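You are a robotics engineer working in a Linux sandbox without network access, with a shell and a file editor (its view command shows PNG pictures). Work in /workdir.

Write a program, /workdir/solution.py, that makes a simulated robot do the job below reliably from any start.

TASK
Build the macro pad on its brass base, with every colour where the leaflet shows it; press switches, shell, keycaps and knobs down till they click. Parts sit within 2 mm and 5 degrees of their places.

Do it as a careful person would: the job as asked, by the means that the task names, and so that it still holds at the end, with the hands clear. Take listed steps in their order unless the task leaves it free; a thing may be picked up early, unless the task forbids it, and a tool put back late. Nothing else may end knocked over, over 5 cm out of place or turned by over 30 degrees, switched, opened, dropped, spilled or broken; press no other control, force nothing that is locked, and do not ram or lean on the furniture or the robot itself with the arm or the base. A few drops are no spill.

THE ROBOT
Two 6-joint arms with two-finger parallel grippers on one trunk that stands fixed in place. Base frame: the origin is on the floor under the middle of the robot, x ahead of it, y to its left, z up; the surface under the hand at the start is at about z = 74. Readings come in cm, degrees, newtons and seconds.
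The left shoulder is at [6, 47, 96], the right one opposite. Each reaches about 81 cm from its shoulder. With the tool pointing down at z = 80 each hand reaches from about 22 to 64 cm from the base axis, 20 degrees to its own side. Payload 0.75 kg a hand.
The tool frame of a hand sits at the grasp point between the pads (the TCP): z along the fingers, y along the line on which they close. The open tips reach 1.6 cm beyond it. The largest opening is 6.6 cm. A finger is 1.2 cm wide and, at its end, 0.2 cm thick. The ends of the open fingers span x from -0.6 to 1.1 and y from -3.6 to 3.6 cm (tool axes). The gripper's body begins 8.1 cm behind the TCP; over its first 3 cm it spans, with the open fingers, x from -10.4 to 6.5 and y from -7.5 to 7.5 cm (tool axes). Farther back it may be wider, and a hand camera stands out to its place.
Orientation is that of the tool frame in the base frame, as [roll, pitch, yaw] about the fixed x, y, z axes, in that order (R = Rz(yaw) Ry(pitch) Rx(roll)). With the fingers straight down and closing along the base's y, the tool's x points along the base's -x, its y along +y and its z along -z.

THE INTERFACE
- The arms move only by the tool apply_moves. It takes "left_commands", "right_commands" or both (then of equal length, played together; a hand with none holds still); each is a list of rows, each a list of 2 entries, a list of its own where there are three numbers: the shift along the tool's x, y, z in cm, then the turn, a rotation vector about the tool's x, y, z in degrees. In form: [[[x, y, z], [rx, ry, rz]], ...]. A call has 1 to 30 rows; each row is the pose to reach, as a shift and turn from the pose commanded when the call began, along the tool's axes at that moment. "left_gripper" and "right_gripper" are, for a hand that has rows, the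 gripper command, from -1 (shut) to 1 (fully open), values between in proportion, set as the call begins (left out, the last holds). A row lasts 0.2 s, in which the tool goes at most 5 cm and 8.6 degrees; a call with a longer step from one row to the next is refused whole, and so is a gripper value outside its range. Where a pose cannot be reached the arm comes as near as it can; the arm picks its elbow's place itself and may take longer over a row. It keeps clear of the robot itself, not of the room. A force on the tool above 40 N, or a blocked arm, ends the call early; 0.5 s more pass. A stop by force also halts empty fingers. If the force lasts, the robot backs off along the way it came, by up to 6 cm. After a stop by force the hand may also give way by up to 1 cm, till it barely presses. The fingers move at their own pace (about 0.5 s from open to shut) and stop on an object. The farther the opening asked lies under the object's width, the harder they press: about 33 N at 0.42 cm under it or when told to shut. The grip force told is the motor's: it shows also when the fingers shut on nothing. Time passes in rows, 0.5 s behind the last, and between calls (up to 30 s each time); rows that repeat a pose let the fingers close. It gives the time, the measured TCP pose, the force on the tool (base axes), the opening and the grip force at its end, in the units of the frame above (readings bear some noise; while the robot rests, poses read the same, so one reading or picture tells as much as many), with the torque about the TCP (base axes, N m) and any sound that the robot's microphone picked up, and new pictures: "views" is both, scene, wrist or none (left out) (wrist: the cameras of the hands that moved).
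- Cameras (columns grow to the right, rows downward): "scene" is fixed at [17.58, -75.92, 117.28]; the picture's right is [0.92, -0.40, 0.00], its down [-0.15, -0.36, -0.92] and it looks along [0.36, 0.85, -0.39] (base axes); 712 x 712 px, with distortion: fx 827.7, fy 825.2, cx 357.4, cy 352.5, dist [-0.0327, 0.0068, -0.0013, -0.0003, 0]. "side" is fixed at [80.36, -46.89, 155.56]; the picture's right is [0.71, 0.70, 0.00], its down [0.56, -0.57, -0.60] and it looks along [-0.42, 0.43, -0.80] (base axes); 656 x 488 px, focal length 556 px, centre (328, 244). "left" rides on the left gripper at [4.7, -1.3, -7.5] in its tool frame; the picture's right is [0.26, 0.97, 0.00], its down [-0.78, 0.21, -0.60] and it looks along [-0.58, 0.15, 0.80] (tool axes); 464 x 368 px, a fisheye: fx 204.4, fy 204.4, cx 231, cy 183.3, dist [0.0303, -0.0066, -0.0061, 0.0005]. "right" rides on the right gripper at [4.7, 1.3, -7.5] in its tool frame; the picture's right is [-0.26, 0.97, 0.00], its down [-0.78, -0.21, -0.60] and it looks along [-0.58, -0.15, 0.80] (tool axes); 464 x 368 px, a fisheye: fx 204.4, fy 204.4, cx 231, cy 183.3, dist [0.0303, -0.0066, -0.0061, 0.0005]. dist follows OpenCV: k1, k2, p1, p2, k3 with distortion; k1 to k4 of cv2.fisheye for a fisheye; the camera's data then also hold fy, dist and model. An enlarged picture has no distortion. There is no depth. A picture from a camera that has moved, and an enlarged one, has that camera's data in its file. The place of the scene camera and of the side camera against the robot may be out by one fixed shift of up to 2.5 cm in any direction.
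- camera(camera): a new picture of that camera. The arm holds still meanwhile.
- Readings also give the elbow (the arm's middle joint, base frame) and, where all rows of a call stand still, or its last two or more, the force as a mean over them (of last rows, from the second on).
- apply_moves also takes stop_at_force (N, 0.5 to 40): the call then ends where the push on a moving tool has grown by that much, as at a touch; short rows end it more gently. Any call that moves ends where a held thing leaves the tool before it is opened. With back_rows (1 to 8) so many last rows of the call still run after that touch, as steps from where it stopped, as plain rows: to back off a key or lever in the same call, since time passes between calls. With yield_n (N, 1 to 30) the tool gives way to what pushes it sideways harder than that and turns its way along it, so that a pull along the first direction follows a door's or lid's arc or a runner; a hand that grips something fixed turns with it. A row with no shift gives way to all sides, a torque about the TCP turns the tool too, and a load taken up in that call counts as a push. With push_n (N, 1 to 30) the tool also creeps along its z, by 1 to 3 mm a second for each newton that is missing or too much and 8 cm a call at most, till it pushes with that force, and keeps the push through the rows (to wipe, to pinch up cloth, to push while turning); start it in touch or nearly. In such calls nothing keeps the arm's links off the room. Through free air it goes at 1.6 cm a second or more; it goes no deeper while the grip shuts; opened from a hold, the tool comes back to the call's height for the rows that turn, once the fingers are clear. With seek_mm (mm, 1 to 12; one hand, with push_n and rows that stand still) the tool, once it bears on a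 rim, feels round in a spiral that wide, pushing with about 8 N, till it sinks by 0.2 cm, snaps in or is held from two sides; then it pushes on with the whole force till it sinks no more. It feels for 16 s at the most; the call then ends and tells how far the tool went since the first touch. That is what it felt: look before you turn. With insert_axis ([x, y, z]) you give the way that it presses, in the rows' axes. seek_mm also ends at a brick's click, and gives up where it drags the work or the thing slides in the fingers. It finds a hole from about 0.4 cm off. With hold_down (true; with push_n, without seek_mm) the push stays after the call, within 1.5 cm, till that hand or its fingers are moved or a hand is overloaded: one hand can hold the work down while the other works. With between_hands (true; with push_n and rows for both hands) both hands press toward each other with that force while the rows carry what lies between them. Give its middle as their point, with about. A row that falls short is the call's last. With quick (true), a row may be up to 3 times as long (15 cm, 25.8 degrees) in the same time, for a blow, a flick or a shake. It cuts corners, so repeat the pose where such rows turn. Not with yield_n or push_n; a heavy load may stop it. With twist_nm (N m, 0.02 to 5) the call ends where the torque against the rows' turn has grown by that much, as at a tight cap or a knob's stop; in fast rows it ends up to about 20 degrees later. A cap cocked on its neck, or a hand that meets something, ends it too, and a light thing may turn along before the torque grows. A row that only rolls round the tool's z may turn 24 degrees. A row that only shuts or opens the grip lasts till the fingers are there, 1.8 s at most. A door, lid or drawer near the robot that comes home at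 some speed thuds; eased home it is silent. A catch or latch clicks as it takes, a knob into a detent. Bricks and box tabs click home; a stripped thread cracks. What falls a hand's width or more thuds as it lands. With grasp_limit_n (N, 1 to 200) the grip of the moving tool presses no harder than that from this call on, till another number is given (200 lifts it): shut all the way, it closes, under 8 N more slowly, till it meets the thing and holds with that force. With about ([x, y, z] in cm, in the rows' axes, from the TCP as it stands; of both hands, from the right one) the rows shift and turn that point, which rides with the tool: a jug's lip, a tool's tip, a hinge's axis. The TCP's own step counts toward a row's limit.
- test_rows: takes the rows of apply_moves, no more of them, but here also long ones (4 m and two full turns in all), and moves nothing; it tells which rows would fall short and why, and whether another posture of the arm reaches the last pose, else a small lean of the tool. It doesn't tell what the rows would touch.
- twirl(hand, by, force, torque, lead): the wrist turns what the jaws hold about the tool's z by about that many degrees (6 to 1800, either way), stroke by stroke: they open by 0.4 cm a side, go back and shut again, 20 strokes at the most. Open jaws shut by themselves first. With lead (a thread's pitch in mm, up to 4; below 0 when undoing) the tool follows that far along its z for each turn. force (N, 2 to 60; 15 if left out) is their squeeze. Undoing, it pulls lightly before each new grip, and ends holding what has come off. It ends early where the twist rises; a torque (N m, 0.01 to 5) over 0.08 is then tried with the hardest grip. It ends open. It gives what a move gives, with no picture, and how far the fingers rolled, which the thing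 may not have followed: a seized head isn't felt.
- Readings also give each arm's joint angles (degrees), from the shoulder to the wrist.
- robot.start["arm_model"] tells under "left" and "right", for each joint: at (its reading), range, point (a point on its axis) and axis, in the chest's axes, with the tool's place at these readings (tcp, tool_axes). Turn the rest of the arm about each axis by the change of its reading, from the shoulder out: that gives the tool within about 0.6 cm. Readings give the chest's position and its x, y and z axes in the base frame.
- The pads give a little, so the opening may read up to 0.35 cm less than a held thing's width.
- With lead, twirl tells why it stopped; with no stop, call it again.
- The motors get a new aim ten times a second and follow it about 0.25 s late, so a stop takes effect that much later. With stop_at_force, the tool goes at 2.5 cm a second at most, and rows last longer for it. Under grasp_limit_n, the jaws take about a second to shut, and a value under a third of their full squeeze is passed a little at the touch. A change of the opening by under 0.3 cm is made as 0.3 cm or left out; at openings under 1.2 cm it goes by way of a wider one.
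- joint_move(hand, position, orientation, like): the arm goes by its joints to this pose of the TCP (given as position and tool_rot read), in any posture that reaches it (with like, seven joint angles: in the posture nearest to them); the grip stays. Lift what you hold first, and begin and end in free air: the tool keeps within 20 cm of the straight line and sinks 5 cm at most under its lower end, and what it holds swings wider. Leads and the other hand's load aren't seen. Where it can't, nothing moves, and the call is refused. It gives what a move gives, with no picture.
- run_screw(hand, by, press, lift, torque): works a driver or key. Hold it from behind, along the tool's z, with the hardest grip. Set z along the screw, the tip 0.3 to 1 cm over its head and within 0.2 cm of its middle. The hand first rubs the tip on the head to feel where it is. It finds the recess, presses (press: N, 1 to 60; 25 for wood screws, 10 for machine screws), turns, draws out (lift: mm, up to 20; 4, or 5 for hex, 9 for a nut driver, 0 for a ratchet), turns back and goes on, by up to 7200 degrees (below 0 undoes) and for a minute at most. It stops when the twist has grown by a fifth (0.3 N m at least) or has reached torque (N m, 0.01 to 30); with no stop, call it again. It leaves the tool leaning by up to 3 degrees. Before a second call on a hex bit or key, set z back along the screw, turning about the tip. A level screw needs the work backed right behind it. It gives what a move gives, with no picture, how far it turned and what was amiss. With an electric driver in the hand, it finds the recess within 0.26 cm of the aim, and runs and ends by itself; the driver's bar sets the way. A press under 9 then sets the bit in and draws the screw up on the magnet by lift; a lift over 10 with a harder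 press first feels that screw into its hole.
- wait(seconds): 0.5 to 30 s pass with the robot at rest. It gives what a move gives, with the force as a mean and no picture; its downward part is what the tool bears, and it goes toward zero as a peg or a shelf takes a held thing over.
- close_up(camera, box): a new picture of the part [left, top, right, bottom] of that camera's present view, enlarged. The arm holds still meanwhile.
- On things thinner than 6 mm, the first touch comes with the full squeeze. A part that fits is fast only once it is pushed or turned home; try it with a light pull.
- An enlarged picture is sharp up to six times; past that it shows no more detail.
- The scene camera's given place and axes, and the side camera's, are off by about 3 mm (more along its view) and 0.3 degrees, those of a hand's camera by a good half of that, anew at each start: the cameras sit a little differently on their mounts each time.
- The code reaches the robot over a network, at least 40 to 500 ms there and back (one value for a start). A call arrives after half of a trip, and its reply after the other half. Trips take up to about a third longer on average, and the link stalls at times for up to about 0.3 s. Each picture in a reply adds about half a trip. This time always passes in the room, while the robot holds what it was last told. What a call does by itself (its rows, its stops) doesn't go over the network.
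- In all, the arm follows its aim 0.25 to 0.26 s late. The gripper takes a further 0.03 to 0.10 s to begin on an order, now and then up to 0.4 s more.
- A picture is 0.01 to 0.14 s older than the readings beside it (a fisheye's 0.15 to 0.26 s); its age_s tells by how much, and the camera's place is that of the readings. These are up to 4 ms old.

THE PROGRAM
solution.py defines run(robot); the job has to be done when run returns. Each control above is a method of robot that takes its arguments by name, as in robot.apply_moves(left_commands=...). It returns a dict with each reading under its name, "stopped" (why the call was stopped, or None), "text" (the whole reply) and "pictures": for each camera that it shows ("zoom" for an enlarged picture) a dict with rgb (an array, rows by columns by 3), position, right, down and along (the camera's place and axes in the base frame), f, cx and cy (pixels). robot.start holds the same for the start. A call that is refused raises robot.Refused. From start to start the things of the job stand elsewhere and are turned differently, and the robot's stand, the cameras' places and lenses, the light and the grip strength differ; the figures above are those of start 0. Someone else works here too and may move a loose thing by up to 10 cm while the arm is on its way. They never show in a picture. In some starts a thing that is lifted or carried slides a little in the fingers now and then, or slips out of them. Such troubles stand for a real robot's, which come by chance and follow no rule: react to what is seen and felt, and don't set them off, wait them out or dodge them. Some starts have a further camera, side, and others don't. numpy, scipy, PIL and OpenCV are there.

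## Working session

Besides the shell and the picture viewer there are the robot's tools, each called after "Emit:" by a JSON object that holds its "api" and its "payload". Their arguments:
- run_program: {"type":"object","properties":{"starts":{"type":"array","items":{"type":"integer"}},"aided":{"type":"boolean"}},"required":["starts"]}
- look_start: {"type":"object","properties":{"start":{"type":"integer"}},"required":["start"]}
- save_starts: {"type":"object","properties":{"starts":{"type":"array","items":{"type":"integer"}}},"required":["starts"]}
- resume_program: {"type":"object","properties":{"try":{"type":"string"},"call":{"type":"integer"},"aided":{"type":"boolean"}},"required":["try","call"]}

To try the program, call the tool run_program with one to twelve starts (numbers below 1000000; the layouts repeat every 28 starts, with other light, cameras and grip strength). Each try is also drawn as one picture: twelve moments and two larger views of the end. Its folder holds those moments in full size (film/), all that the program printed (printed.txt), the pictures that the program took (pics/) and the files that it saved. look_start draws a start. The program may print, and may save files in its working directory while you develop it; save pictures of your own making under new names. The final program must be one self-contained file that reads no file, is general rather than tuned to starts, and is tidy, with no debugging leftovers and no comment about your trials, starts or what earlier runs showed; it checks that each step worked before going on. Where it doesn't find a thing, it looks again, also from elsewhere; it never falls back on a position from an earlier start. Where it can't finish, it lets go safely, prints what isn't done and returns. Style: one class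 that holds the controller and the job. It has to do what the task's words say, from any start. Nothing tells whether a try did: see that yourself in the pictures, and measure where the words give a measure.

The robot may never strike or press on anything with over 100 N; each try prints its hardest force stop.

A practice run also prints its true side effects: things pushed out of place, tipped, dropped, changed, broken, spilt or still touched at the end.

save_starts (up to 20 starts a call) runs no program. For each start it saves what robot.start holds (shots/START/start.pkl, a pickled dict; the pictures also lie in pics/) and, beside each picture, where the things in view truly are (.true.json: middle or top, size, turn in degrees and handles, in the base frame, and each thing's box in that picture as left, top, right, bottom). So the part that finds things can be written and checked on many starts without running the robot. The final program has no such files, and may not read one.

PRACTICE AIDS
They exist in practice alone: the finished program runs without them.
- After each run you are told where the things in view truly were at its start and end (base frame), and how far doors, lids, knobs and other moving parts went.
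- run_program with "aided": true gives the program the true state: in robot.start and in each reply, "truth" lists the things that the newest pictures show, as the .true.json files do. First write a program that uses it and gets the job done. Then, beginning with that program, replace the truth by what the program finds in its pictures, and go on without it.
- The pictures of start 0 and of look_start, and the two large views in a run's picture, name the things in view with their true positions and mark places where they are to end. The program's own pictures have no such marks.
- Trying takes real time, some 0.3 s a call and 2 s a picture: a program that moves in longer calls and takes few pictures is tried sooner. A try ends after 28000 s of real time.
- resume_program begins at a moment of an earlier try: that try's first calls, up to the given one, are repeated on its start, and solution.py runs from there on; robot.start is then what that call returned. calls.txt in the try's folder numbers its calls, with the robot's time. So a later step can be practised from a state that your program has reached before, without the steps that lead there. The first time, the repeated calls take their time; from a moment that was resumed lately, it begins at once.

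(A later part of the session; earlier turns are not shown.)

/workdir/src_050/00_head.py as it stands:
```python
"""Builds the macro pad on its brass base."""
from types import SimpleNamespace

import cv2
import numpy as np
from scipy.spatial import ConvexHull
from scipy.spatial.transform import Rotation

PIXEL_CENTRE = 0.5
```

Emit:
{"api": "resume_program", "payload": {"try": "051_start262", "call": 395, "aided": true}}

```text
start 262: the program ran to its end; ended at 2141 s after 963 calls; force stops 0; side effects: mp switch pink is still touched; picture: runs/052_start262/film.png
truly, at the start (base frame, cm): green pad board middle [55.0, 21.5, 76.4], turned -90.0 degrees; silver pad plate middle [63.1, 21.5, 75.4], turned -90.0 degrees; cream pad shell middle [45.6, 20.9, 76.1], turned -112.0 degrees; teal pad switch middle [56.1, -35.8, 75.8], turned -91.0 degrees; orange pad switch middle [56.4, -23.2, 75.8], turned -91.0 degrees; purple pad switch middle [56.1, -40.0, 75.8], turned -91.0 degrees; pink pad switch middle [56.3, -27.4, 75.8], turned -91.0 degrees; white pad switch middle [56.2, -31.6, 75.8], turned -91.0 degrees; red pad keycap middle [51.3, -27.1, 75.0], turned -91.0 degrees; yellow pad keycap middle [51.0, -40.3, 75.0], turned -91.0 degrees; green pad keycap middle [51.2, -31.5, 75.0], turned -91.0 degrees; blue pad keycap middle [51.4, -22.7, 75.0], turned -91.0 degrees; grey pad keycap middle [51.1, -35.9, 75.0], turned -91.0 degrees; gold pad knob middle [46.2, -34.8, 75.1], turned -91.0 degrees; silver pad knob middle [46.3, -27.8, 75.1], turned -91.0 degrees; brass pad base middle [49.0, -5.0, 75.1], turned -90.0 degrees
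truly, at the end (base frame, cm): green pad board middle [28.5, -2.7, 76.7], turned -92.0 degrees; silver pad plate middle [28.5, -2.7, 76.0], turned -92.0 degrees; cream pad shell middle [38.1, 20.9, 76.1], turned -112.0 degrees; teal pad switch middle [28.7, 3.7, 76.3], turned -92.0 degrees; orange pad switch middle [28.7, 1.8, 76.3], turned -92.0 degrees; purple pad switch middle [28.6, -0.1, 76.3], turned -92.0 degrees; pink pad switch middle [28.7, -2.3, 79.7], turned -93.0 degrees; white pad switch middle [56.1, -31.6, 75.8], turned -91.0 degrees; red pad keycap middle [51.2, -27.1, 75.0], turned -91.0 degrees; yellow pad keycap middle [50.9, -40.3, 75.0], turned -91.0 degrees; green pad keycap middle [51.1, -31.5, 75.0], turned -91.0 degrees; blue pad keycap middle [51.3, -22.7, 75.0], turned -91.0 degrees; grey pad keycap middle [51.0, -35.9, 75.0], turned -91.0 degrees; gold pad knob middle [46.0, -34.8, 75.1], turned -91.0 degrees; silver pad knob middle [46.2, -27.8, 75.1], turned -91.0 degrees; brass pad base middle [28.4, -2.6, 75.1], turned -92.0 degrees
A 3[ 32,-2 30,9 29,-4 m10] 3[ 24,22 36,23 36,25 m4] 3[ 1,23 14,22 -4,-3 m2] 3[ -8,22 -1,7 2,7 m3] 3[ -24,3 -21,4 -20,5 m2] 3[ -9,-15 -6,-15 -19,-16 m2] 3[ -4,-19 8,-13 -18,-20 m12] 3[ 26,-12 30,-6 30,-8 m10]
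B 2[ 32,-2 36,-4 -2,-4 m6] 3[ 19,15 17,2 -3,-3 m7] 3[ 6,26 21,24 0,-0 m7] 3[ -9,20 7,27 0,9 m4] 3[ -20,1 -22,-11 -22,9 m3] 3[ -15,-8 -5,-19 -24,-17 m7] 3[ -7,-13 9,-20 -21,-9 m4] 3[ 21,-17 34,-20 43,-21 m9]
C 2[ 30,6 39,7 -6,-9 m12] 2[ 24,23 24,21 -2,2 m4] 3[ 11,24 26,28 23,32 m3] 3[ -16,14 -17,15 -19,5 m1] 3[ -22,6 -21,6 -21,-4 m2] 3[ -12,-13 -22,-13 -26,-9 m7] 3[ 2,-25 28,-18 34,-23 m5] 3[ 26,-9 38,-13 27,-7 m4]
D 3[ 33,2 26,-0 -2,7 m4] 3[ 17,16 24,15 21,23 m3] 3[ -4,15 20,10 4,-6 m2] 3[ -16,19 7,11 -4,7 m2] 3[ -22,7 -20,6 -19,-0 m1] 3[ -19,-11 -22,-1 -23,-1 m9] 3[ 6,-14 19,-18 15,-15 m0] 3[ 21,-9 37,-19 18,-23 m4]
```

```bash
cd /workdir; grep -E "lower [0-9]+ \(0.25|RES" runs/052_start262/log.txt | sed -e 's/  */ /g' -e 's/\[ /[/g' | awk '/lower/{ split($0,a,"[][]"); split(a[4],v," "); split(a[6],f," "); printf "h%s/F%d(%s) ", v[3], f[3], $3 } /RES/{print $2,$3,$4,$5,$6,$7}'
```

```text
h0.52/F7(6) h0.53/F7(2) h0.51/F9(2) A 0 3[32,-2 30,9 29,-4 m10]
h0.54/F10(5) h0.53/F10(2) h0.15/F5(4) B 0 2[32,-2 36,-4 -2,-4 m6]
h0.5/F6(6) h0.5/F7(2) h0.16/F5(4) C 0 2[30,6 39,7 -6,-9 m12]
h0.78/F0(2) h0.53/F4(2) h0.39/F5(2) D 0 3[33,2 26,-0 -2,7 m4]
h0.57/F8(5) h0.57/F9(2) h0.55/F11(2) A 45 3[24,22 36,23 36,25 m4]
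h0.74/F9(5) h0.71/F13(2) h0.41/F10(2) B 45 3[19,15 17,2 -3,-3 m7]
h0.55/F8(5) h0.53/F7(2) h0.28/F5(4) C 45 2[24,23 24,21 -2,2 m4]
h0.57/F6(4) h0.58/F9(2) h0.57/F9(2) D 45 3[17,16 24,15 21,23 m3]
h0.65/F3(3) h0.66/F7(2) h0.39/F13(2) A 90 3[1,23 14,22 -4,-3 m2]
h0.7/F3(2) h0.68/F11(2) h0.43/F11(2) B 90 3[6,26 21,24 0,-0 m7]
h0.72/F3(3) h0.72/F5(2) h0.66/F8(2) C 90 3[11,24 26,28 23,32 m3]
h0.71/F0(2) h0.68/F5(2) h0.54/F13(2) D 90 3[-4,15 20,10 4,-6 m2]
h0.56/F8(4) h0.46/F7(2) h0.45/F13(2) A 135 3[-8,22 -1,7 2,7 m3]
h0.57/F5(5) h0.55/F11(2) h0.48/F12(2) B 135 3[-9,20 7,27 0,9 m4]
h0.69/F3(4) h0.68/F5(2) h0.64/F11(2) C 135 3[-16,14 -17,15 -19,5 m1]
h0.57/F5(5) h0.55/F7(2) h0.53/F12(2) D 135 3[-16,19 7,11 -4,7 m2]
h0.52/F6(6) h0.51/F10(2) h0.46/F11(2) A 180 3[-24,3 -21,4 -20,5 m2]
h0.54/F6(3) h0.55/F9(2) h0.5/F8(2) B 180 3[-20,1 -22,-11 -22,9 m3]
h0.53/F7(4) h0.53/F5(2) h0.51/F9(2) C 180 3[-22,6 -21,6 -21,-4 m2]
h0.54/F4(6) h0.53/F11(2) h0.52/F9(2) D 180 3[-22,7 -20,6 -19,-0 m1]
h0.67/F2(3) h0.65/F12(2) h0.55/F11(2) A 225 3[-9,-15 -6,-15 -19,-16 m2]
h0.87/F1(2) h0.65/F8(3) h0.51/F9(2) B 225 3[-15,-8 -5,-19 -24,-17 m7]
h0.67/F5(5) h0.51/F8(2) h0.5/F4(2) C 225 3[-12,-13 -22,-13 -26,-9 m7]
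h0.57/F4(5) h0.54/F7(2) h0.52/F10(2) D 225 3[-19,-11 -22,-1 -23,-1 m9]
h0.72/F3(2) h0.71/F7(2) h0.5/F8(2) A 270 3[-4,-19 8,-13 -18,-20 m12]
h0.73/F2(4) h0.73/F4(2) h0.51/F7(2) B 270 3[-7,-13 9,-20 -21,-9 m4]
h0.74/F6(2) h0.73/F6(2) h0.73/F14(2) C 270 3[2,-25 28,-18 34,-23 m5]
h0.71/F3(2) h0.72/F6(2) h0.69/F10(2) D 270 3[6,-14 19,-18 15,-15 m0]
h0.7/F6(4) h0.69/F10(2) h0.69/F11(2) A 315 3[26,-12 30,-6 30,-8 m10]
h0.73/F3(2) h0.71/F7(2) h0.69/F10(2) B 315 3[21,-17 34,-20 43,-21 m9]
h0.7/F6(4) h0.73/F9(2) h0.7/F11(2) C 315 3[26,-9 38,-13 27,-7 m4]
h0.72/F5(5) h0.7/F10(2) h0.7/F15(2) D 315 3[21,-9 37,-19 18,-23 m4]
```

```bash
cd /workdir; wc -l src/*; cat build.sh
```

```text
   14 src/00_head.py
  185 src/10_geometry.py
  143 src/20_parts.py
  288 src/30_vision.py
   74 src/35_arm.py
 1060 src/40_builder.py
    2 src/50_run.py
 1766 total
#!/bin/bash
# build.sh [extra files] -> solution.py
cd /workdir; for f in src/[0-4]*.py; do cat $f | sed -e :a -e '/^\n*$/{$d;N;ba' -e '}'; echo; echo; done > solution.py; cat "$@" >> solution.py; python3 -m py_compile solution.py
```

```bash
cd /workdir; cat src/00_head.py src/10_geometry.py src/20_parts.py
```

```text
"""Builds the macro pad on its brass base.

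Every thing is found by fitting the edges of its shape to pictures from the hand cameras. A part is put in by
measuring both it and the pad in the same camera, so that the errors of the arm's readings drop out.
Lengths are in centimetres, angles in degrees and forces in newtons.
"""
from types import SimpleNamespace

import cv2
import numpy as np
from scipy.spatial import ConvexHull
from scipy.spatial.transform import Rotation


# ---------------------------------------------------------------- frames

def frame(p=(0, 0, 0), turn=(0, 0, 0)):
    """Rigid transform from a place (cm) and a rotation vector (degrees)."""
    T = np.eye(4)
    T[:3, :3] = Rotation.from_rotvec(turn, degrees=True).as_matrix()
    T[:3, 3] = p
    return T


def inv(T):
    out = np.eye(4)
    out[:3, :3] = T[:3, :3].T
    out[:3, 3] = -T[:3, :3].T @ T[:3, 3]
    return out


def apply(T, points):
    return np.asarray(points, float) @ T[:3, :3].T + T[:3, 3]


def turn_of(T):
    return Rotation.from_matrix(T[:3, :3]).as_rotvec(degrees=True)


def yaw_of(T):
    return np.degrees(np.arctan2(T[1, 0], T[0, 0]))


def tilt_of(T):
    return np.degrees(np.arccos(np.clip(T[2, 2], -1, 1)))


def wrap(angle):
    return (angle + 180) % 360 - 180


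def shifted(T, by):
    return frame(by) @ T


def levelled(T, z):
    return frame((*T[:2, 3], z), (0, 0, yaw_of(T)))


def apart(a, b):
    """Distance between two places, seen from above."""
    return np.hypot(a[0] - b[0], a[1] - b[1])


def unit(v):
    return v / (np.linalg.norm(v, axis=-1, keepdims=True) + 1e-12)


# ---------------------------------------------------------------- shapes
# A shape is a set of convex solids, which hide what lies behind them, and of
# points along its edges. An edge point is a row of: place, direction, the
# normals of the two faces that meet there, 1 for a crease or 0 for an edge
# that shows in outline only, and the length of edge that the point stands for.

def shape(*pieces):
    return SimpleNamespace(edges=np.vstack([np.zeros((0, 14))] + [p.edges for p in pieces]),
                           solids=[s for p in pieces for s in p.solids])


def edge_points(a, b, n1, n2, crease, step):
    length = np.linalg.norm(b - a)
    if length < 1e-4:
        return np.zeros((0, 14))
    n = max(1, int(np.ceil(length / step - 0.013)))
    places = a + np.outer((np.arange(n) + 0.5) / n, b - a)
    return np.hstack([places, np.tile(np.r_[(b - a) / length, n1, n2, crease, length / n], (n, 1))])


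def solid(points):
    points = np.asarray(points, float)
    planes = np.unique(np.round(ConvexHull(points).equations, 4), axis=0)
    middle = (points.min(0) + points.max(0)) / 2
    hull = SimpleNamespace(planes=planes, middle=middle, radius=np.linalg.norm(points - middle, axis=1).max())
    return SimpleNamespace(edges=np.zeros((0, 14)), solids=[hull])


def block(xs, ys, zs):
    return solid([(x, y, z) for x in xs for y in ys for z in zs])


def outline(z, hx, hy, r, at=(0, 0)):
    """Corners of a rounded rectangle; with r = hx = hy it is a circle."""
    angles = np.radians(np.linspace(0, 90, 7))
    quarters = [np.c_[sx * (hx - r) + r * np.cos(angles + k * np.pi / 2),
                      sy * (hy - r) + r * np.sin(angles + k * np.pi / 2)]
                for k, (sx, sy) in enumerate([(1, 1), (-1, 1), (-1, -1), (1, -1)])]
    flat = np.vstack(quarters) + at
    return np.c_[flat, np.full(len(flat), z)]


def body(rings, creases, sharp=0, step=0.1, hides=True):
    """Convex body through anticlockwise rings of corners, from the lowest ring to the highest."""
    rings = np.array(rings, float)
    rings = rings[:, np.linalg.norm(np.roll(rings, -1, 1) - rings, axis=2).max(0) > 1e-4]
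    ahead = np.roll(rings, -1, 1)
    sides = unit(np.cross(ahead[1:] - rings[:-1], rings[1:] - ahead[:-1]))
    cap = np.tile([0, 0, 1.0], (1, rings.shape[1], 1))
    faces = np.concatenate([-cap, sides, cap])
    rows = []
    for k, crease in enumerate(creases):
        for i in range(rings.shape[1]):
            rows.append(edge_points(rings[k, i], ahead[k, i], faces[k, i], faces[k + 1, i], crease, step))
            if k:
                rows.append(edge_points(rings[k - 1, i], rings[k, i], faces[k, i - 1], faces[k, i], sharp, step))
    return SimpleNamespace(edges=np.vstack(rows), solids=solid(rings.reshape(-1, 3)).solids if hides else [])


def loft(levels, at=(0, 0), step=0.1, hides=True):
    """Convex body through level outlines, each (z, half x, half y, corner radius, crease)."""
    return body([outline(*level[:4], at) for level in levels], [level[4] for level in levels], 0, step, hides)


def slab(z0, z1, hx, hy, r, at=(0, 0), step=0.1, foot=1, hides=True):
    return loft([(z0, hx, hy, r, foot), (z1, hx, hy, r, 1)], at, step, hides)


def drawn(corners, step=0.1):
    """Closed line on a face that looks up: the rim of a hole or a printed mark."""
    corners, up = np.asarray(corners, float), np.array([0, 0, 1.0])
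    rows = [edge_points(a, b, up, up, 1, step) for a, b in zip(corners, np.roll(corners, -1, 0))]
    return SimpleNamespace(edges=np.vstack(rows), solids=[])


def moved(form, T):
    edges = form.edges.copy()
    edges[:, :3] = apply(T, edges[:, :3])
    for k in (3, 6, 9):
        edges[:, k:k + 3] = edges[:, k:k + 3] @ T[:3, :3].T
    return SimpleNamespace(edges=edges, solids=[
        SimpleNamespace(planes=s.planes @ inv(T), middle=apply(T, s.middle), radius=s.radius) for s in form.solids])


def grown(form, by):
    """The solids of a shape, each made larger all round."""
    return SimpleNamespace(edges=form.edges, solids=[
        SimpleNamespace(planes=s.planes - (0, 0, 0, by), middle=s.middle, radius=s.radius + 2 * by)
        for s in form.solids])


def hidden(form, eye, points):
    """Which points the solids of a shape hide from an eye, all in the shape's frame."""
    out = np.zeros(len(points), bool)
    rays = points - eye
    length = np.linalg.norm(rays, axis=1)
    rays = rays / length[:, None]
    for s in form.solids:
        reach = s.middle - eye
        near = np.flatnonzero(~out & (reach @ reach - (rays @ reach) ** 2 < s.radius ** 2))
        if len(near):
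            slope = rays[near] @ s.planes[:, :3].T
            cross = -(s.planes[:, :3] @ eye + s.planes[:, 3] + 0.006) / np.where(np.abs(slope) < 1e-9, 1e-9, slope)
            enter = np.where(slope < 0, cross, 0).max(1)
            leave = np.minimum(np.where(slope >= 0, cross, np.inf).min(1), length[near])
            out[near[enter < leave]] = True
    return out


def clearance(form, points):
    """About how far the nearest of the points lies outside the solids of a shape."""
    return min((points @ s.planes[:, :3].T + s.planes[:, 3]).max(1).min() for s in form.solids)


def doubt_of(shift, turn):
    """Covariance of a pose that may be off by about these amounts (cm, degrees) along and about its own axes."""
    return np.diag(np.r_[np.broadcast_to(shift, 3), np.broadcast_to(turn, 3)] ** 2.0)


def lever(T):
    """How a small shift and turn of a frame that stands at T show in the frame around it."""
    out = np.zeros((6, 6))
    out[:3, :3] = out[3:, 3:] = T[:3, :3]
    out[:3, 3:] = np.radians(np.cross(np.eye(3), T[:3, 3])) @ T[:3, :3]
    return out


def change_of(T):
    return np.r_[T[:3, 3], turn_of(T)]


# ---------------------------------------------------------------- the hand and the parts

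def finger_shape(opening):
    """Both fingers in the tool frame: two wedges, and blocks for their knuckles."""
    pieces = []
    for side in (1, -1):
        rings = []
        for z, x0, x1, y0, y1 in ((-3.48, -1.92, 1.84, 0.5, 2.41), (1.52, -0.11, 0.88, 0.007, 0.195)):
            ya, yb = sorted([side * (opening / 2 + y0), side * (opening / 2 + y1)])
            rings.append([(x0, ya, z), (x1, ya, z), (x1, yb, z), (x0, yb, z)])
        pieces.append(body(rings, [0, 1], sharp=1))
        knuckle = ((0.6, -3.2), (2.0, -3.2), (3.2, -4.9), (3.3, -6.3), (2.3, -7.3), (0.6, -7.3))
        pieces.append(solid([(x, side * (opening / 2 + y), z) for x, z in knuckle for y in (0.48, 2.7)]))
        pieces.append(block((-3.2, 2.0), (side * (opening / 2 + 0.48), side * (opening / 2 + 2.7)), (-8, -3.4)))
    return shape(*pieces, block((-10.4, 2.0), (-7.5, 7.5), (-11, -7.9)))


# A part's own frame has z up from its underside. On the pad, x runs from the keys to the knobs.
PITCH = 1.905
SLOTS = [-6.4 + PITCH * k for k in range(5)]
SHAFTS = [3.9, 6.7]
PINS = [(-8.0, -1.2), (8.0, -1.2)]
FINE = 0.05


def ring(z, r, at=(0, 0), step=0.1):
    return drawn(outline(z, r, r, r, at), step)


def post(levels, at=(0, 0), step=0.1):
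    """Round body through levels of (z, radius, crease)."""
    return loft([(z, r, r, r, crease) for z, r, crease in levels], at, step)


def fourfold(z, corners):
    """Printed mark made of a quarter's corners, repeated round the middle."""
    turns = [(1, 0), (0, 1), (-1, 0), (0, -1)]
    return drawn([(c * x - s * y, s * x + c * y, z) for c, s in turns for x, y in corners], FINE)


def base_shape():
    posts = [(x, y) for x in (-8, 8) for y in (-1.2, 1.2)] + [(0, -1.4), (0, 1.4)]
    return shape(loft([(0.16, 9.1, 2.6, 0.45, 1), (1.04, 9.1, 2.6, 0.45, 0), (1.09, 9.05, 2.55, 0.4, 1)]),
                 *[post([(1.09, 0.41, 1), (1.5, 0.41, 1)], at) for at in posts],
                 *[post([(1.5, 0.19, 0), (1.97, 0.19, 0), (2.3, 0.04, 0)], at) for at in PINS])


def board_shape():
    return shape(slab(0, 0.16, 8.6, 2.1, 0.3, foot=0),
                 *[ring(0.16, r, at) for at in PINS for r in (0.22, 0.373)],
                 *[ring(0.16, 0.22, (x, 0)) for x in SLOTS],
                 *[slab(0.16, 0.76, 0.58, 0.58, 0.02, (x, 0)) for x in SHAFTS],
                 *[post([(0.76, 0.305, 0), (2.17, 0.305, 0), (2.35, 0.2, 1)], (x, 0)) for x in SHAFTS])


def plate_shape():
    return shape(slab(0.35, 0.5, 8.6, 2.1, 0.3, foot=0), block((-8.5, 8.5), (-2, 2), (0.02, 0.35)),
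                 *[ring(0.5, 0.22, at) for at in PINS],
                 *[drawn(outline(0.5, 0.71, 0.71, 0.01, (x, 0))) for x in SLOTS + SHAFTS])


def shell_shape():
    return shape(slab(0, 1.6, 9.1, 2.6, 0.45), drawn(outline(1.6, 4.81, 1.02, 0.02, (SLOTS[2], 0))),
                 *[ring(1.6, 0.44, (x, 0)) for x in SHAFTS])


def switch_shape():
    return shape(post([(-0.3, 0.112, 1), (-0.19, 0.18, 0), (0, 0.18, 1)], step=FINE),
                 loft([(0, 0.6, 0.6, 0.05, 1), (0.2, 0.69, 0.69, 0.05, 0), (0.5, 0.69, 0.69, 0.05, 0)], step=FINE),
                 slab(0.5, 0.61, 0.78, 0.78, 0.02, step=FINE),
                 loft([(0.61, 0.697, 0.697, 0.09, 1), (1.125, 0.643, 0.643, 0.11, 1), (1.18, 0.53, 0.53, 0.06, 0)],
                      step=FINE),
                 slab(1.18, 1.52, 0.194, 0.056, 0.01, step=FINE, foot=0),
                 slab(1.18, 1.52, 0.056, 0.194, 0.01, step=FINE, foot=0),
                 drawn(outline(1.18, 0.331, 0.331, 0.01), FINE))


def keycap_shape(colour):
    top = 1.175
    mark = {"red": ring(top, 0.35, step=FINE),
            "yellow": fourfold(top, [(0.46, 0), (0.11, 0.11)]),
            "green": fourfold(top, [(0.41, -0.1), (0.41, 0.1), (0.1, 0.1)]),
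            "blue": fourfold(top, [(0.41, 0)]),
            "grey": fourfold(top, [(0.295, 0.295)])}[colour]
    levels = [(0, 0.904, 0.904, 0.08, 1), (0.522, 0.884, 0.884, 0.09, 0), (1.1, 0.755, 0.755, 0.21, 0),
              (top, 0.653, 0.653, 0.17, 0)]
    hollow = moved(shape(drawn(outline(0, 0.775, 0.775, 0.06), FINE), ring(-0.12, 0.288, step=FINE)), DOWN)
    return shape(loft(levels, step=FINE, hides=False), mark, hollow,
                 solid(np.vstack([outline(max(z, 0.12), hx, hy, r) for z, hx, hy, r, _ in levels])))


def knob_shape():
    return shape(post([(0, 0.942, 1), (1.4, 0.942, 1), (1.49, 0.851, 1)], step=FINE),
                 moved(ring(0, 0.302, step=FINE), DOWN))


def tray_shape(hx, hy, *rails):
    """A floor with a rim round it and rails on it."""
    rims = [block((s * hx, s * (hx - 0.3)), (-hy, hy), (0, 1.4)) for s in (1, -1)]
    rims += [block((-hx, hx), (s * hy, s * (hy - 0.3)), (0, 1.4)) for s in (1, -1)]
    return shape(slab(0, 1.4, hx, hy, 0.6, step=0.3, hides=False), block((-hx, hx), (-hy, hy), (0, 0.4)), *rims, *rails)


# Each colour as the logarithms of red and blue over green, and of its brightness over the table's.
TONES = {"teal": (-0.83, 0.01, -0.3), "orange": (0.53, -0.59, 0), "purple": (0.37, 0.68, -0.2), "pink": (0.43, 0.21, 0),
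         "white": (0, 0, 0.05), "red": (0.68, 0, 0), "yellow": (0.09, -0.79, 0.1), "green": (-0.53, -0.35, -0.2),
         "blue": (-0.24, 0.46, 0), "grey": (0, 0.03, -0.2), "gold": (0.13, -0.42, -0.1), "silver": (0, 0, -0.1),
         "brass": (0.24, -0.77, -0.15), "cream": (0.03, -0.03, 0.15), "black": (0, 0, -0.9)}

# half: half its length and width; corner: their radius; face: height of the outline that shows from above;
# rest: how high above the table it usually lies; period: the turn after which it looks the same;
# good: the least score that a fit of its shape must have; tips: height of the fingertips that hold it;
# squeeze: their force; seat: its height on the base; entry: how far above that it starts to mate;
# free: how near to its seat it must slide unforced; button: where a fingertip presses it till it clicks.
KINDS = {name: dict(zip("half corner face rest period good tips squeeze seat entry free button".split(), row))
         for name, *row in [
    ("base", (9.1, 2.6), 0.45, 1.0, 0.0, 360, 0.5, 0.5, 200, 0.0, 0.0, 0.0, None),
    ("case tray", (11.75, 12.75), 0.6, 1.2, 0.0, 180, 0.5, 0.75, 200, 0.0, 0.0, 0.0, None),
    ("key tray", (11.75, 8.75), 0.6, 1.2, 0.0, 180, 0.55, 0.75, 200, 0.0, 0.0, 0.0, None),
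    ("board", (8.6, 2.1), 0.3, 0.2, 1.2, 360, 0.55, -0.3, 200, 1.5, 0.9, 0.25, None),
    ("plate", (8.6, 2.1), 0.3, 0.5, 1.2, 360, 0.6, 0.05, 200, 1.66, 0.85, 0.2, None),
    ("switch", (0.78, 0.78), 0.1, 0.7, 1.2, 90, 0.3, 0.38, 30, 1.66, 0.8, 0.3, (0, 0, 1.52)),
    ("shell", (9.1, 2.6), 0.45, 1.5, 1.2, 360, 0.6, 0.65, 200, 1.1, 2.1, 0.45, (0, -1.8, 1.6)),
    ("keycap", (0.9, 0.9), 0.1, 0.5, 0.4, 90, 0.5, 0.22, 20, 2.76, 0.7, 0.25, (0, 0, 1.17)),
    ("knob", (0.95, 0.95), 0.95, 1.0, 0.4, 0, 0.42, 0.55, 200, 2.88, 1.0, 0.3, (0, 0, 1.5))]}


def things_of_the_job():
    """The base, the two trays, and then the parts in the leaflet's order, each at its place along the base."""
    switches = zip(("teal", "orange", "purple", "pink", "white"), SLOTS)
    keycaps = zip(("red", "yellow", "green", "blue", "grey"), SLOTS)
    rails = [slab(0.4, 1.2, 0.275, 11.8, 0.01, (x, 0), step=0.3, foot=0) for x in (-5, 5)]
    rows = [("brass", "base", base_shape(), 0),
            ("black", "case tray", tray_shape(11.75, 12.75, *rails), 0),
            ("black", "key tray", tray_shape(11.75, 8.75, block((-9.9, 9.9), (4.4, 5.6), (0, 1.2))), 0),
            ("green", "board", board_shape(), 0), ("silver", "plate", plate_shape(), 0),
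            *[(colour, "switch", switch_shape(), x) for colour, x in switches], ("cream", "shell", shell_shape(), 0),
            *[(colour, "keycap", keycap_shape(colour), x) for colour, x in keycaps],
            *[(colour, "knob", knob_shape(), x) for colour, x in zip(("gold", "silver"), SHAFTS)]]
    return [SimpleNamespace(name=f"{colour} {kind}", colour=colour, kind=kind, form=form, pose=None, known=False,
                            small=KINDS[kind]["half"][0] < 2, top=form.edges[:, 2].max(), home=None, clicked=False,
                            place=frame((x, 0, KINDS[kind]["seat"])), **KINDS[kind])
            for colour, kind, form, x in rows]
```

```bash
cd /workdir; cat src/30_vision.py
```

```text
# ---------------------------------------------------------------- pictures

def view_of(picture):
    """A picture with its camera's place and the colour slopes that edges are sought in."""
    T = np.eye(4)
    T[:3, :3] = Rotation.from_matrix(np.array([picture[k] for k in ("right", "down", "along")]).T).as_matrix()
    T[:3, 3] = picture["position"]
    rgb = np.ascontiguousarray(picture["rgb"], np.uint8)
    return SimpleNamespace(rgb=rgb, T=T, f=np.array([picture["f"], picture.get("fy", picture["f"])], float),
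                           c=np.array([picture["cx"], picture["cy"]], float) - 0.5,
                           model=picture.get("model"), dist=picture.get("dist"), slopes=None)


def halved(view):
    rows, columns = (n // 2 for n in view.rgb.shape[:2])
    rgb = cv2.resize(view.rgb[:2 * rows, :2 * columns], (columns, rows), interpolation=cv2.INTER_AREA)
    return SimpleNamespace(**{**vars(view), "rgb": rgb, "f": view.f / 2, "c": (view.c - 0.5) / 2, "slopes": None})


def project(view, points):
    """Pixels of points given in the camera's own frame."""
    x, y, z = np.moveaxis(points, -1, 0)
    if view.model == "fisheye":
        rho = np.hypot(x, y) + 1e-9
        theta = np.arctan2(rho, z)
        scale = np.minimum(theta, 1.4)
        scale = theta * (1 + sum(k * scale ** (2 * i + 2) for i, k in enumerate(view.dist))) / rho
        x, y = x * scale, y * scale
    else:
        z = np.maximum(z, 1e-3)
        x, y = x / z, y / z
        if view.model == "radial":
            k1, k2, p1, p2, k3 = view.dist
            r = np.minimum(x * x + y * y, 1.0)
            s = 1 + k1 * r + k2 * r ** 2 + k3 * r ** 3
            x, y = x * s + 2 * p1 * x * y + p2 * (r + 2 * x * x), y * s + p1 * (r + 2 * y * y) + 2 * p2 * x * y
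    return np.stack([x, y], -1) * view.f + view.c


def in_picture(view, pixels, margin=4):
    rows, columns = view.rgb.shape[:2]
    inside = (pixels > margin).all(-1) & (pixels < np.array([columns, rows]) - 1 - margin).all(-1)
    if view.model == "fisheye":
        inside &= np.linalg.norm(pixels - view.c, axis=-1) < columns * 0.475
    return inside


def sample(image, pixels):
    pixels = pixels.astype(np.float32)
    return cv2.remap(image, pixels[..., 0], pixels[..., 1], cv2.INTER_LINEAR, borderMode=cv2.BORDER_REPLICATE)


def slopes_of(view):
    if view.slopes is None:
        light = cv2.GaussianBlur(view.rgb.astype(np.float32), (0, 0), 0.9)
        level = np.sqrt(light + 6)
        grey = level.mean(2, keepdims=True)
        level = grey + 1.6 * (level - grey)
        view.slopes = [cv2.Sobel(level, cv2.CV_32F, *d, ksize=3) / 8 for d in ((1, 0), (0, 1))]
    return view.slopes


def seen_edges(view, form, pose, others, gap=4.0):
    """Edge points of a shape that a view should show, about `gap` pixels apart.

    Gives their rows in form.edges, pixels, picture normals, how they move along
    these normals as the shape shifts and turns (cm, degrees), and their weights.
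    """
    to_camera = inv(view.T) @ pose
    eye = inv(to_camera)[:3, 3]
    e = form.edges
    look = unit(eye - e[:, :3])
    a, b = (look * e[:, 6:9]).sum(1), (look * e[:, 9:12]).sum(1)
    rows = np.flatnonzero((a * b < 0) | ((e[:, 12] > 0) & (np.minimum(a, b) > 0.05)))
    rows = rows[in_picture(view, project(view, apply(to_camera, e[rows, :3])))]
    places = e[rows, :3]
    pixels = project(view, apply(to_camera, places))
    shift = np.stack([project(view, apply(to_camera, places + 0.01 * d)) - pixels for d in np.eye(3)], -1) / 0.01
    along = np.einsum("nij,nj->ni", shift, e[rows, 3:6])
    length = np.linalg.norm(along, axis=1) * e[rows, 13]
    keep = np.diff(np.floor(np.cumsum(np.r_[0, length]) / gap)) > 0
    keep[keep] = ~hidden(form, eye, places[keep])
    for other, other_pose in others:
        T = inv(other_pose) @ pose
        keep[keep] = ~hidden(other, apply(T, eye), apply(T, places[keep]))
    normal = unit(along[keep])[:, ::-1] * [1, -1]
    move = np.einsum("ni,nij->nj", normal, shift[keep])
    move = np.hstack([move, np.radians(np.cross(places[keep], move))])
    return SimpleNamespace(rows=rows[keep], pixels=pixels[keep], normal=normal, move=move,
                           weight=np.clip(length[keep] / gap, 1, 2))


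def edge_peaks(view, points, reach, most=6):
    """The likeliest picture edges across each point: their offsets in pixels and strengths (0 to 1)."""
    offsets = np.arange(-reach - 1, reach + 2)
    along = points.normal[:, ::-1] * [-1, 1]
    line = points.pixels[:, None] + offsets[None, :, None] * points.normal[:, None]
    gx, gy = (sum(sample(g, line + k * along[:, None]) for k in (-1.5, 0, 1.5)) / 3 for g in slopes_of(view))
    nx, ny = points.normal[:, 0, None, None], points.normal[:, 1, None, None]
    across = np.sqrt(((gx * nx + gy * ny) ** 2).mean(2))
    askew = ((gx * ny - gy * nx) ** 2).mean(2)[:, 1:-1]
    left, mid, right = across[:, :-2], across[:, 1:-1], across[:, 2:]
    strength = (0.75 * mid ** 2 / (mid ** 2 + 0.13 ** 2) + 0.25 * mid / (mid + 0.6)) \
        * np.exp(-askew / (mid ** 2 + 1e-6) / 0.25) * ((mid > left) & (mid >= right))
    strength *= in_picture(view, line[:, 1:-1], 1)
    place = offsets[1:-1] + np.clip(0.5 * (right - left) / (2 * mid - left - right + 1e-9), -0.5, 0.5)
    best = np.argsort(-strength, 1)[:, :most]
    return np.take_along_axis(place, best, 1), np.take_along_axis(strength, best, 1)


def best_shift(move, weight, place, strength, root, rng):
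    """Small change of pose that lays most edge points on picture edges, by narrowing random search.

    The change is root @ u, with u expected to be about normal.
    """
    gain = move @ root
    spread = np.sqrt((gain ** 2).sum(1))
    reach = int(np.abs(place).max()) + 2
    grid = np.arange(-reach, reach + 0.25, 0.5, dtype=np.float32)
    gaps = (grid[None, None] - place[:, :, None].astype(np.float32)) ** 2
    first = np.arange(len(move)) * len(grid)
    pool = np.zeros((1, gain.shape[1]))
    blur = max(1.0, float(np.median(spread)) * 0.35)
    size = 1.2
    for level in range(9):
        table = (strength[:, :, None].astype(np.float32) * np.exp(gaps / (-2 * blur ** 2))).max(1)
        table[:, [0, -1]] = 0
        table = (table - table.mean(1, keepdims=True) * 0.5) * weight[:, None]
        count = 1500 if level == 0 else 500
        noise = rng.normal(size=(count, gain.shape[1]))
        if level:
            stiff = np.eye(gain.shape[1]) / size ** 2 + gain.T @ gain / (len(gain) * blur ** 2) * 3
            noise = noise @ np.linalg.cholesky(np.linalg.inv(stiff)).T
        tries = np.vstack([pool, pool[rng.integers(len(pool), size=count)] + noise * (1 if level else size)])
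        cell = np.clip(((tries @ gain.T + reach) * 2 + 0.5).astype(np.int32), 0, len(grid) - 1)
        score = table.ravel()[cell + first].sum(1) / weight.sum() - 0.004 * (tries ** 2).sum(1)
        pool = tries[np.argsort(-score)[:max(4, 40 - 6 * level)]]
        blur, size = max(1.0, blur * 0.7), size * 0.85
    return root @ pool[0]


def fit(views, form, pose, doubt, others=(), seed=0):
    """Pose of a shape that best lays its edges on those in the views.

    `doubt` is the covariance of the first guess, as a shift and turn in the shape's
    own frame. Gives the pose, its covariance, the share of the edge points that
    found an edge (`score`), and how many more did than would by chance (`evidence`).
    """
    rng, guess = np.random.default_rng(seed), pose
    root = np.linalg.cholesky(doubt)
    belief = np.linalg.inv(doubt)
    for narrow in (1.0, 0.3, 0.1, 0.0, 0.0):
        seen = [(v, seen_edges(v, form, pose, others)) for v in views]
        seen = [(v, s) for v, s in seen if len(s.rows)]
        if sum(len(s.rows) for _, s in seen) < 12:
            return SimpleNamespace(pose=guess, doubt=doubt, score=0.0, evidence=0.0)
        spreads = [narrow * np.median(np.linalg.norm(s.move @ root, axis=1)) for _, s in seen]
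        if 0 < narrow < 1 and max(spreads) < 1.5:
            continue
        for k, (view, points) in enumerate(seen):
            while spreads[k] > 20 and len(points.rows) > 30:
                view, spreads[k] = halved(view), spreads[k] / 2
                points = seen_edges(view, form, pose, others)
            seen[k] = view, points
        seen = [(v, s) for v, s in seen if len(s.rows)]
        move = np.vstack([s.move for _, s in seen])
        weight = np.concatenate([s.weight for _, s in seen])
        back = inv(pose) @ guess
        mean = np.r_[back[:3, 3], turn_of(back)]
        reach = int(np.clip(3 * max(spreads) + 4, 4, 64))
        peaks = [edge_peaks(v, s, reach, 9 if reach > 20 else 4) for v, s in seen]
        place, strength = (np.vstack(p) for p in zip(*peaks))
        change = np.zeros(6)
        if narrow:
            few = slice(None, None, 1 + len(move) // 300)
            change = best_shift(move[few], weight[few], place[few], strength[few], root * narrow, rng)
        for blur in (1.5, 1.2, 1.0, 0.8, 0.8, 0.8):
            miss = place - (move @ change)[:, None]
            like = strength * np.exp(-0.5 * (miss / blur) ** 2)
            share = like / (like.sum(1, keepdims=True) + 0.15)
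            pull = share.sum(1) * weight * min(1.0, 60 / weight.sum()) / 0.7 ** 2
            aim = (share * place).sum(1) / (share.sum(1) + 1e-9)
            info = belief + (move.T * pull) @ move
            change = np.linalg.solve(info, belief @ mean + move.T @ (pull * aim))
        pose = pose @ frame(change[:3], change[3:])
    found = (strength * np.exp(-0.5 * ((place - (move @ change)[:, None]) / 1.2) ** 2)).max(1)
    return SimpleNamespace(pose=pose, doubt=np.linalg.inv(info), score=found @ weight / weight.sum(),
                           evidence=(found - 0.25) @ weight)


def fit_anyhow(views, thing, middle, ray, others):
    """The best fit of a small thing that lies at any tilt and yaw, with its middle near a point of a line of sight."""
    doubt = doubt_of(0.25, 6)
    doubt[:3, :3] += 0.3 * np.outer(unit(ray), unit(ray))
    fits = []
    for tilt in np.linspace(0, 180, 8):
        for yaw in range(0, 360 if tilt % 180 else thing.period or 1, 18):
            pose = frame(middle, (0, 0, yaw)) @ frame(turn=(0, tilt, 0)) @ frame((0, 0, -thing.top / 2))
            own = lever(inv(pose) @ frame(middle))
            fits.append(fit(views, thing.form, pose, own @ doubt @ own.T, others))
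    return max(fits, key=lambda found: found.evidence)


def tone_of(rgb):
    light = np.log(rgb.astype(np.float32) + 12)
    return np.stack([light[..., 0] - light[..., 1], light[..., 2] - light[..., 1], light.max(-1)], -1)


def likeness(tone, colour):
    """How nearly tones, measured against the table's, match a colour or a deeper shade of it (0 to 1)."""
    want = np.array(TONES[colour])
    depth = np.clip(tone[..., :2] @ want[:2] / (want[:2] @ want[:2] + 0.02), 1, 1.5)[..., None]
    hue = ((tone[..., :2] - depth * want[:2]) ** 2).sum(-1) / (0.13 + 0.25 * np.hypot(*want[:2])) ** 2
    return np.exp(-0.5 * (hue + ((tone[..., 2] - want[2]) / 0.45) ** 2))


def shown(view, points, others):
    """Pixels of points in the room, and which of them the view shows."""
    pixels = project(view, apply(inv(view.T), points))
    seen = in_picture(view, pixels, 2)
    for form, pose in others:
        seen[seen] = ~hidden(form, apply(inv(pose), view.T[:3, 3]), apply(inv(pose), points[seen]))
    return pixels, seen


def level_grid(middle, reach, cell):
    steps = np.arange(-int(reach / cell), int(reach / cell) + 1) * cell
    return np.stack(np.meshgrid(steps, steps, [0]), -1)[:, :, 0] + middle


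def table_tone(view, middle, others):
    """Tone of the bare table round a point: most of what lies there is grey, and the table is the lighter part."""
    pixels, seen = shown(view, level_grid(middle, 22, 0.5), others)
    tone = tone_of(sample(view.rgb, pixels)[seen])
    return np.r_[np.median(tone[:, :2], 0), np.percentile(tone[:, 2], 75)]


def sightings(view, thing, middle, white, others, most=4, within=18):
    """Scores and level poses of the likeliest places of a thing round a point of the table, by outline and colour."""
    size = np.hypot(*thing.half)
    cell = np.clip(size / 35, 0.13, 0.35)
    grid = level_grid(middle + (0, 0, thing.rest + thing.face), within + size, cell)
    pixels, seen = shown(view, grid, others)
    plan = sample(cv2.GaussianBlur(view.rgb.astype(np.float32), (0, 0), 0.3 + 2 * cell), pixels)
    seen = cv2.erode(seen.astype(np.float32), np.ones((5, 5)))
    gx, gy = (cv2.Sobel(np.sqrt(plan + 6), cv2.CV_32F, *d, ksize=3) / 8 for d in ((1, 0), (0, 1)))
    power = (gx ** 2 + gy ** 2).mean(2) + 0.25 ** 2
    layers = [seen * layer for layer in ((gx ** 2 - gy ** 2).mean(2) / power, (2 * gx * gy).mean(2) / power,
                                         likeness(tone_of(plan) - white, thing.colour))]
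    rim = drawn(outline(0, *thing.half, thing.corner), cell / 2).edges
    reach = int(size / cell) + 3
    best, yaws = np.zeros(seen.shape), np.zeros(seen.shape)
    for yaw in np.arange(0, min(max(thing.period, 1), 180), np.degrees(2 * cell / size)):
        turn = frame(turn=(0, 0, yaw))
        cells = np.round(apply(turn, rim[:, :3])[:, :2] / cell).astype(np.int32) + reach
        twice = 2 * (np.arctan2(rim[:, 4], rim[:, 3]) + np.radians(yaw + 90))
        masks = np.zeros((3, 2 * reach + 1, 2 * reach + 1), np.float32)
        np.add.at(masks[0], (cells[:, 1], cells[:, 0]), np.cos(twice) / len(rim))
        np.add.at(masks[1], (cells[:, 1], cells[:, 0]), np.sin(twice) / len(rim))
        cv2.fillConvexPoly(masks[2], cv2.convexHull(cells), 1)
        masks[2] /= masks[2].sum()
        across, aslant, colour = (cv2.filter2D(layer.astype(np.float32), -1, mask, borderType=cv2.BORDER_CONSTANT)
                                  for layer, mask in zip(layers, masks))
        blob = (colour - cv2.GaussianBlur(colour, (0, 0), 2 * size / cell)).clip(0) * thing.small
        score = (cv2.GaussianBlur(across + aslant, (0, 0), 0.7) + 0.5 * blob) * colour
        yaws[score > best] = yaw
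        best = np.maximum(best, score)
    found = []
    while len(found) < most and best.max() > max([0.1] + [score / 2.5 for score, _ in found]):
        k = np.unravel_index(best.argmax(), best.shape)
        found.append((best[k], frame(grid[k] - (0, 0, thing.face), (0, 0, yaws[k]))))
        best[np.linalg.norm(grid - grid[k], axis=2) < 1.5 * min(thing.half)] = 0
    return found


def colour_seen(views, thing, pose, white, others, colours):
    """Which of some colours a thing has, judged where it doesn't glare."""
    pixels = []
    for view in views:
        mask = np.zeros(view.rgb.shape[:2], np.uint8)
        rim = seen_edges(view, thing.form, pose, others).pixels
        if len(rim) > 2:
            cv2.fillConvexPoly(mask, cv2.convexHull(rim.astype(np.int32)), 1)
            pixels.append(view.rgb[cv2.erode(mask, np.ones((7, 7))) > 0])
    pixels = np.vstack(pixels)
    weight = np.where(pixels.max(1) < 235, 1, 0.05)
    hue = (weight @ tone_of(pixels) / (weight.sum() + 1e-9) - white)[:2]
    return min(colours, key=lambda colour: np.linalg.norm(hue - 0.8 * np.array(TONES[colour][:2])))
```

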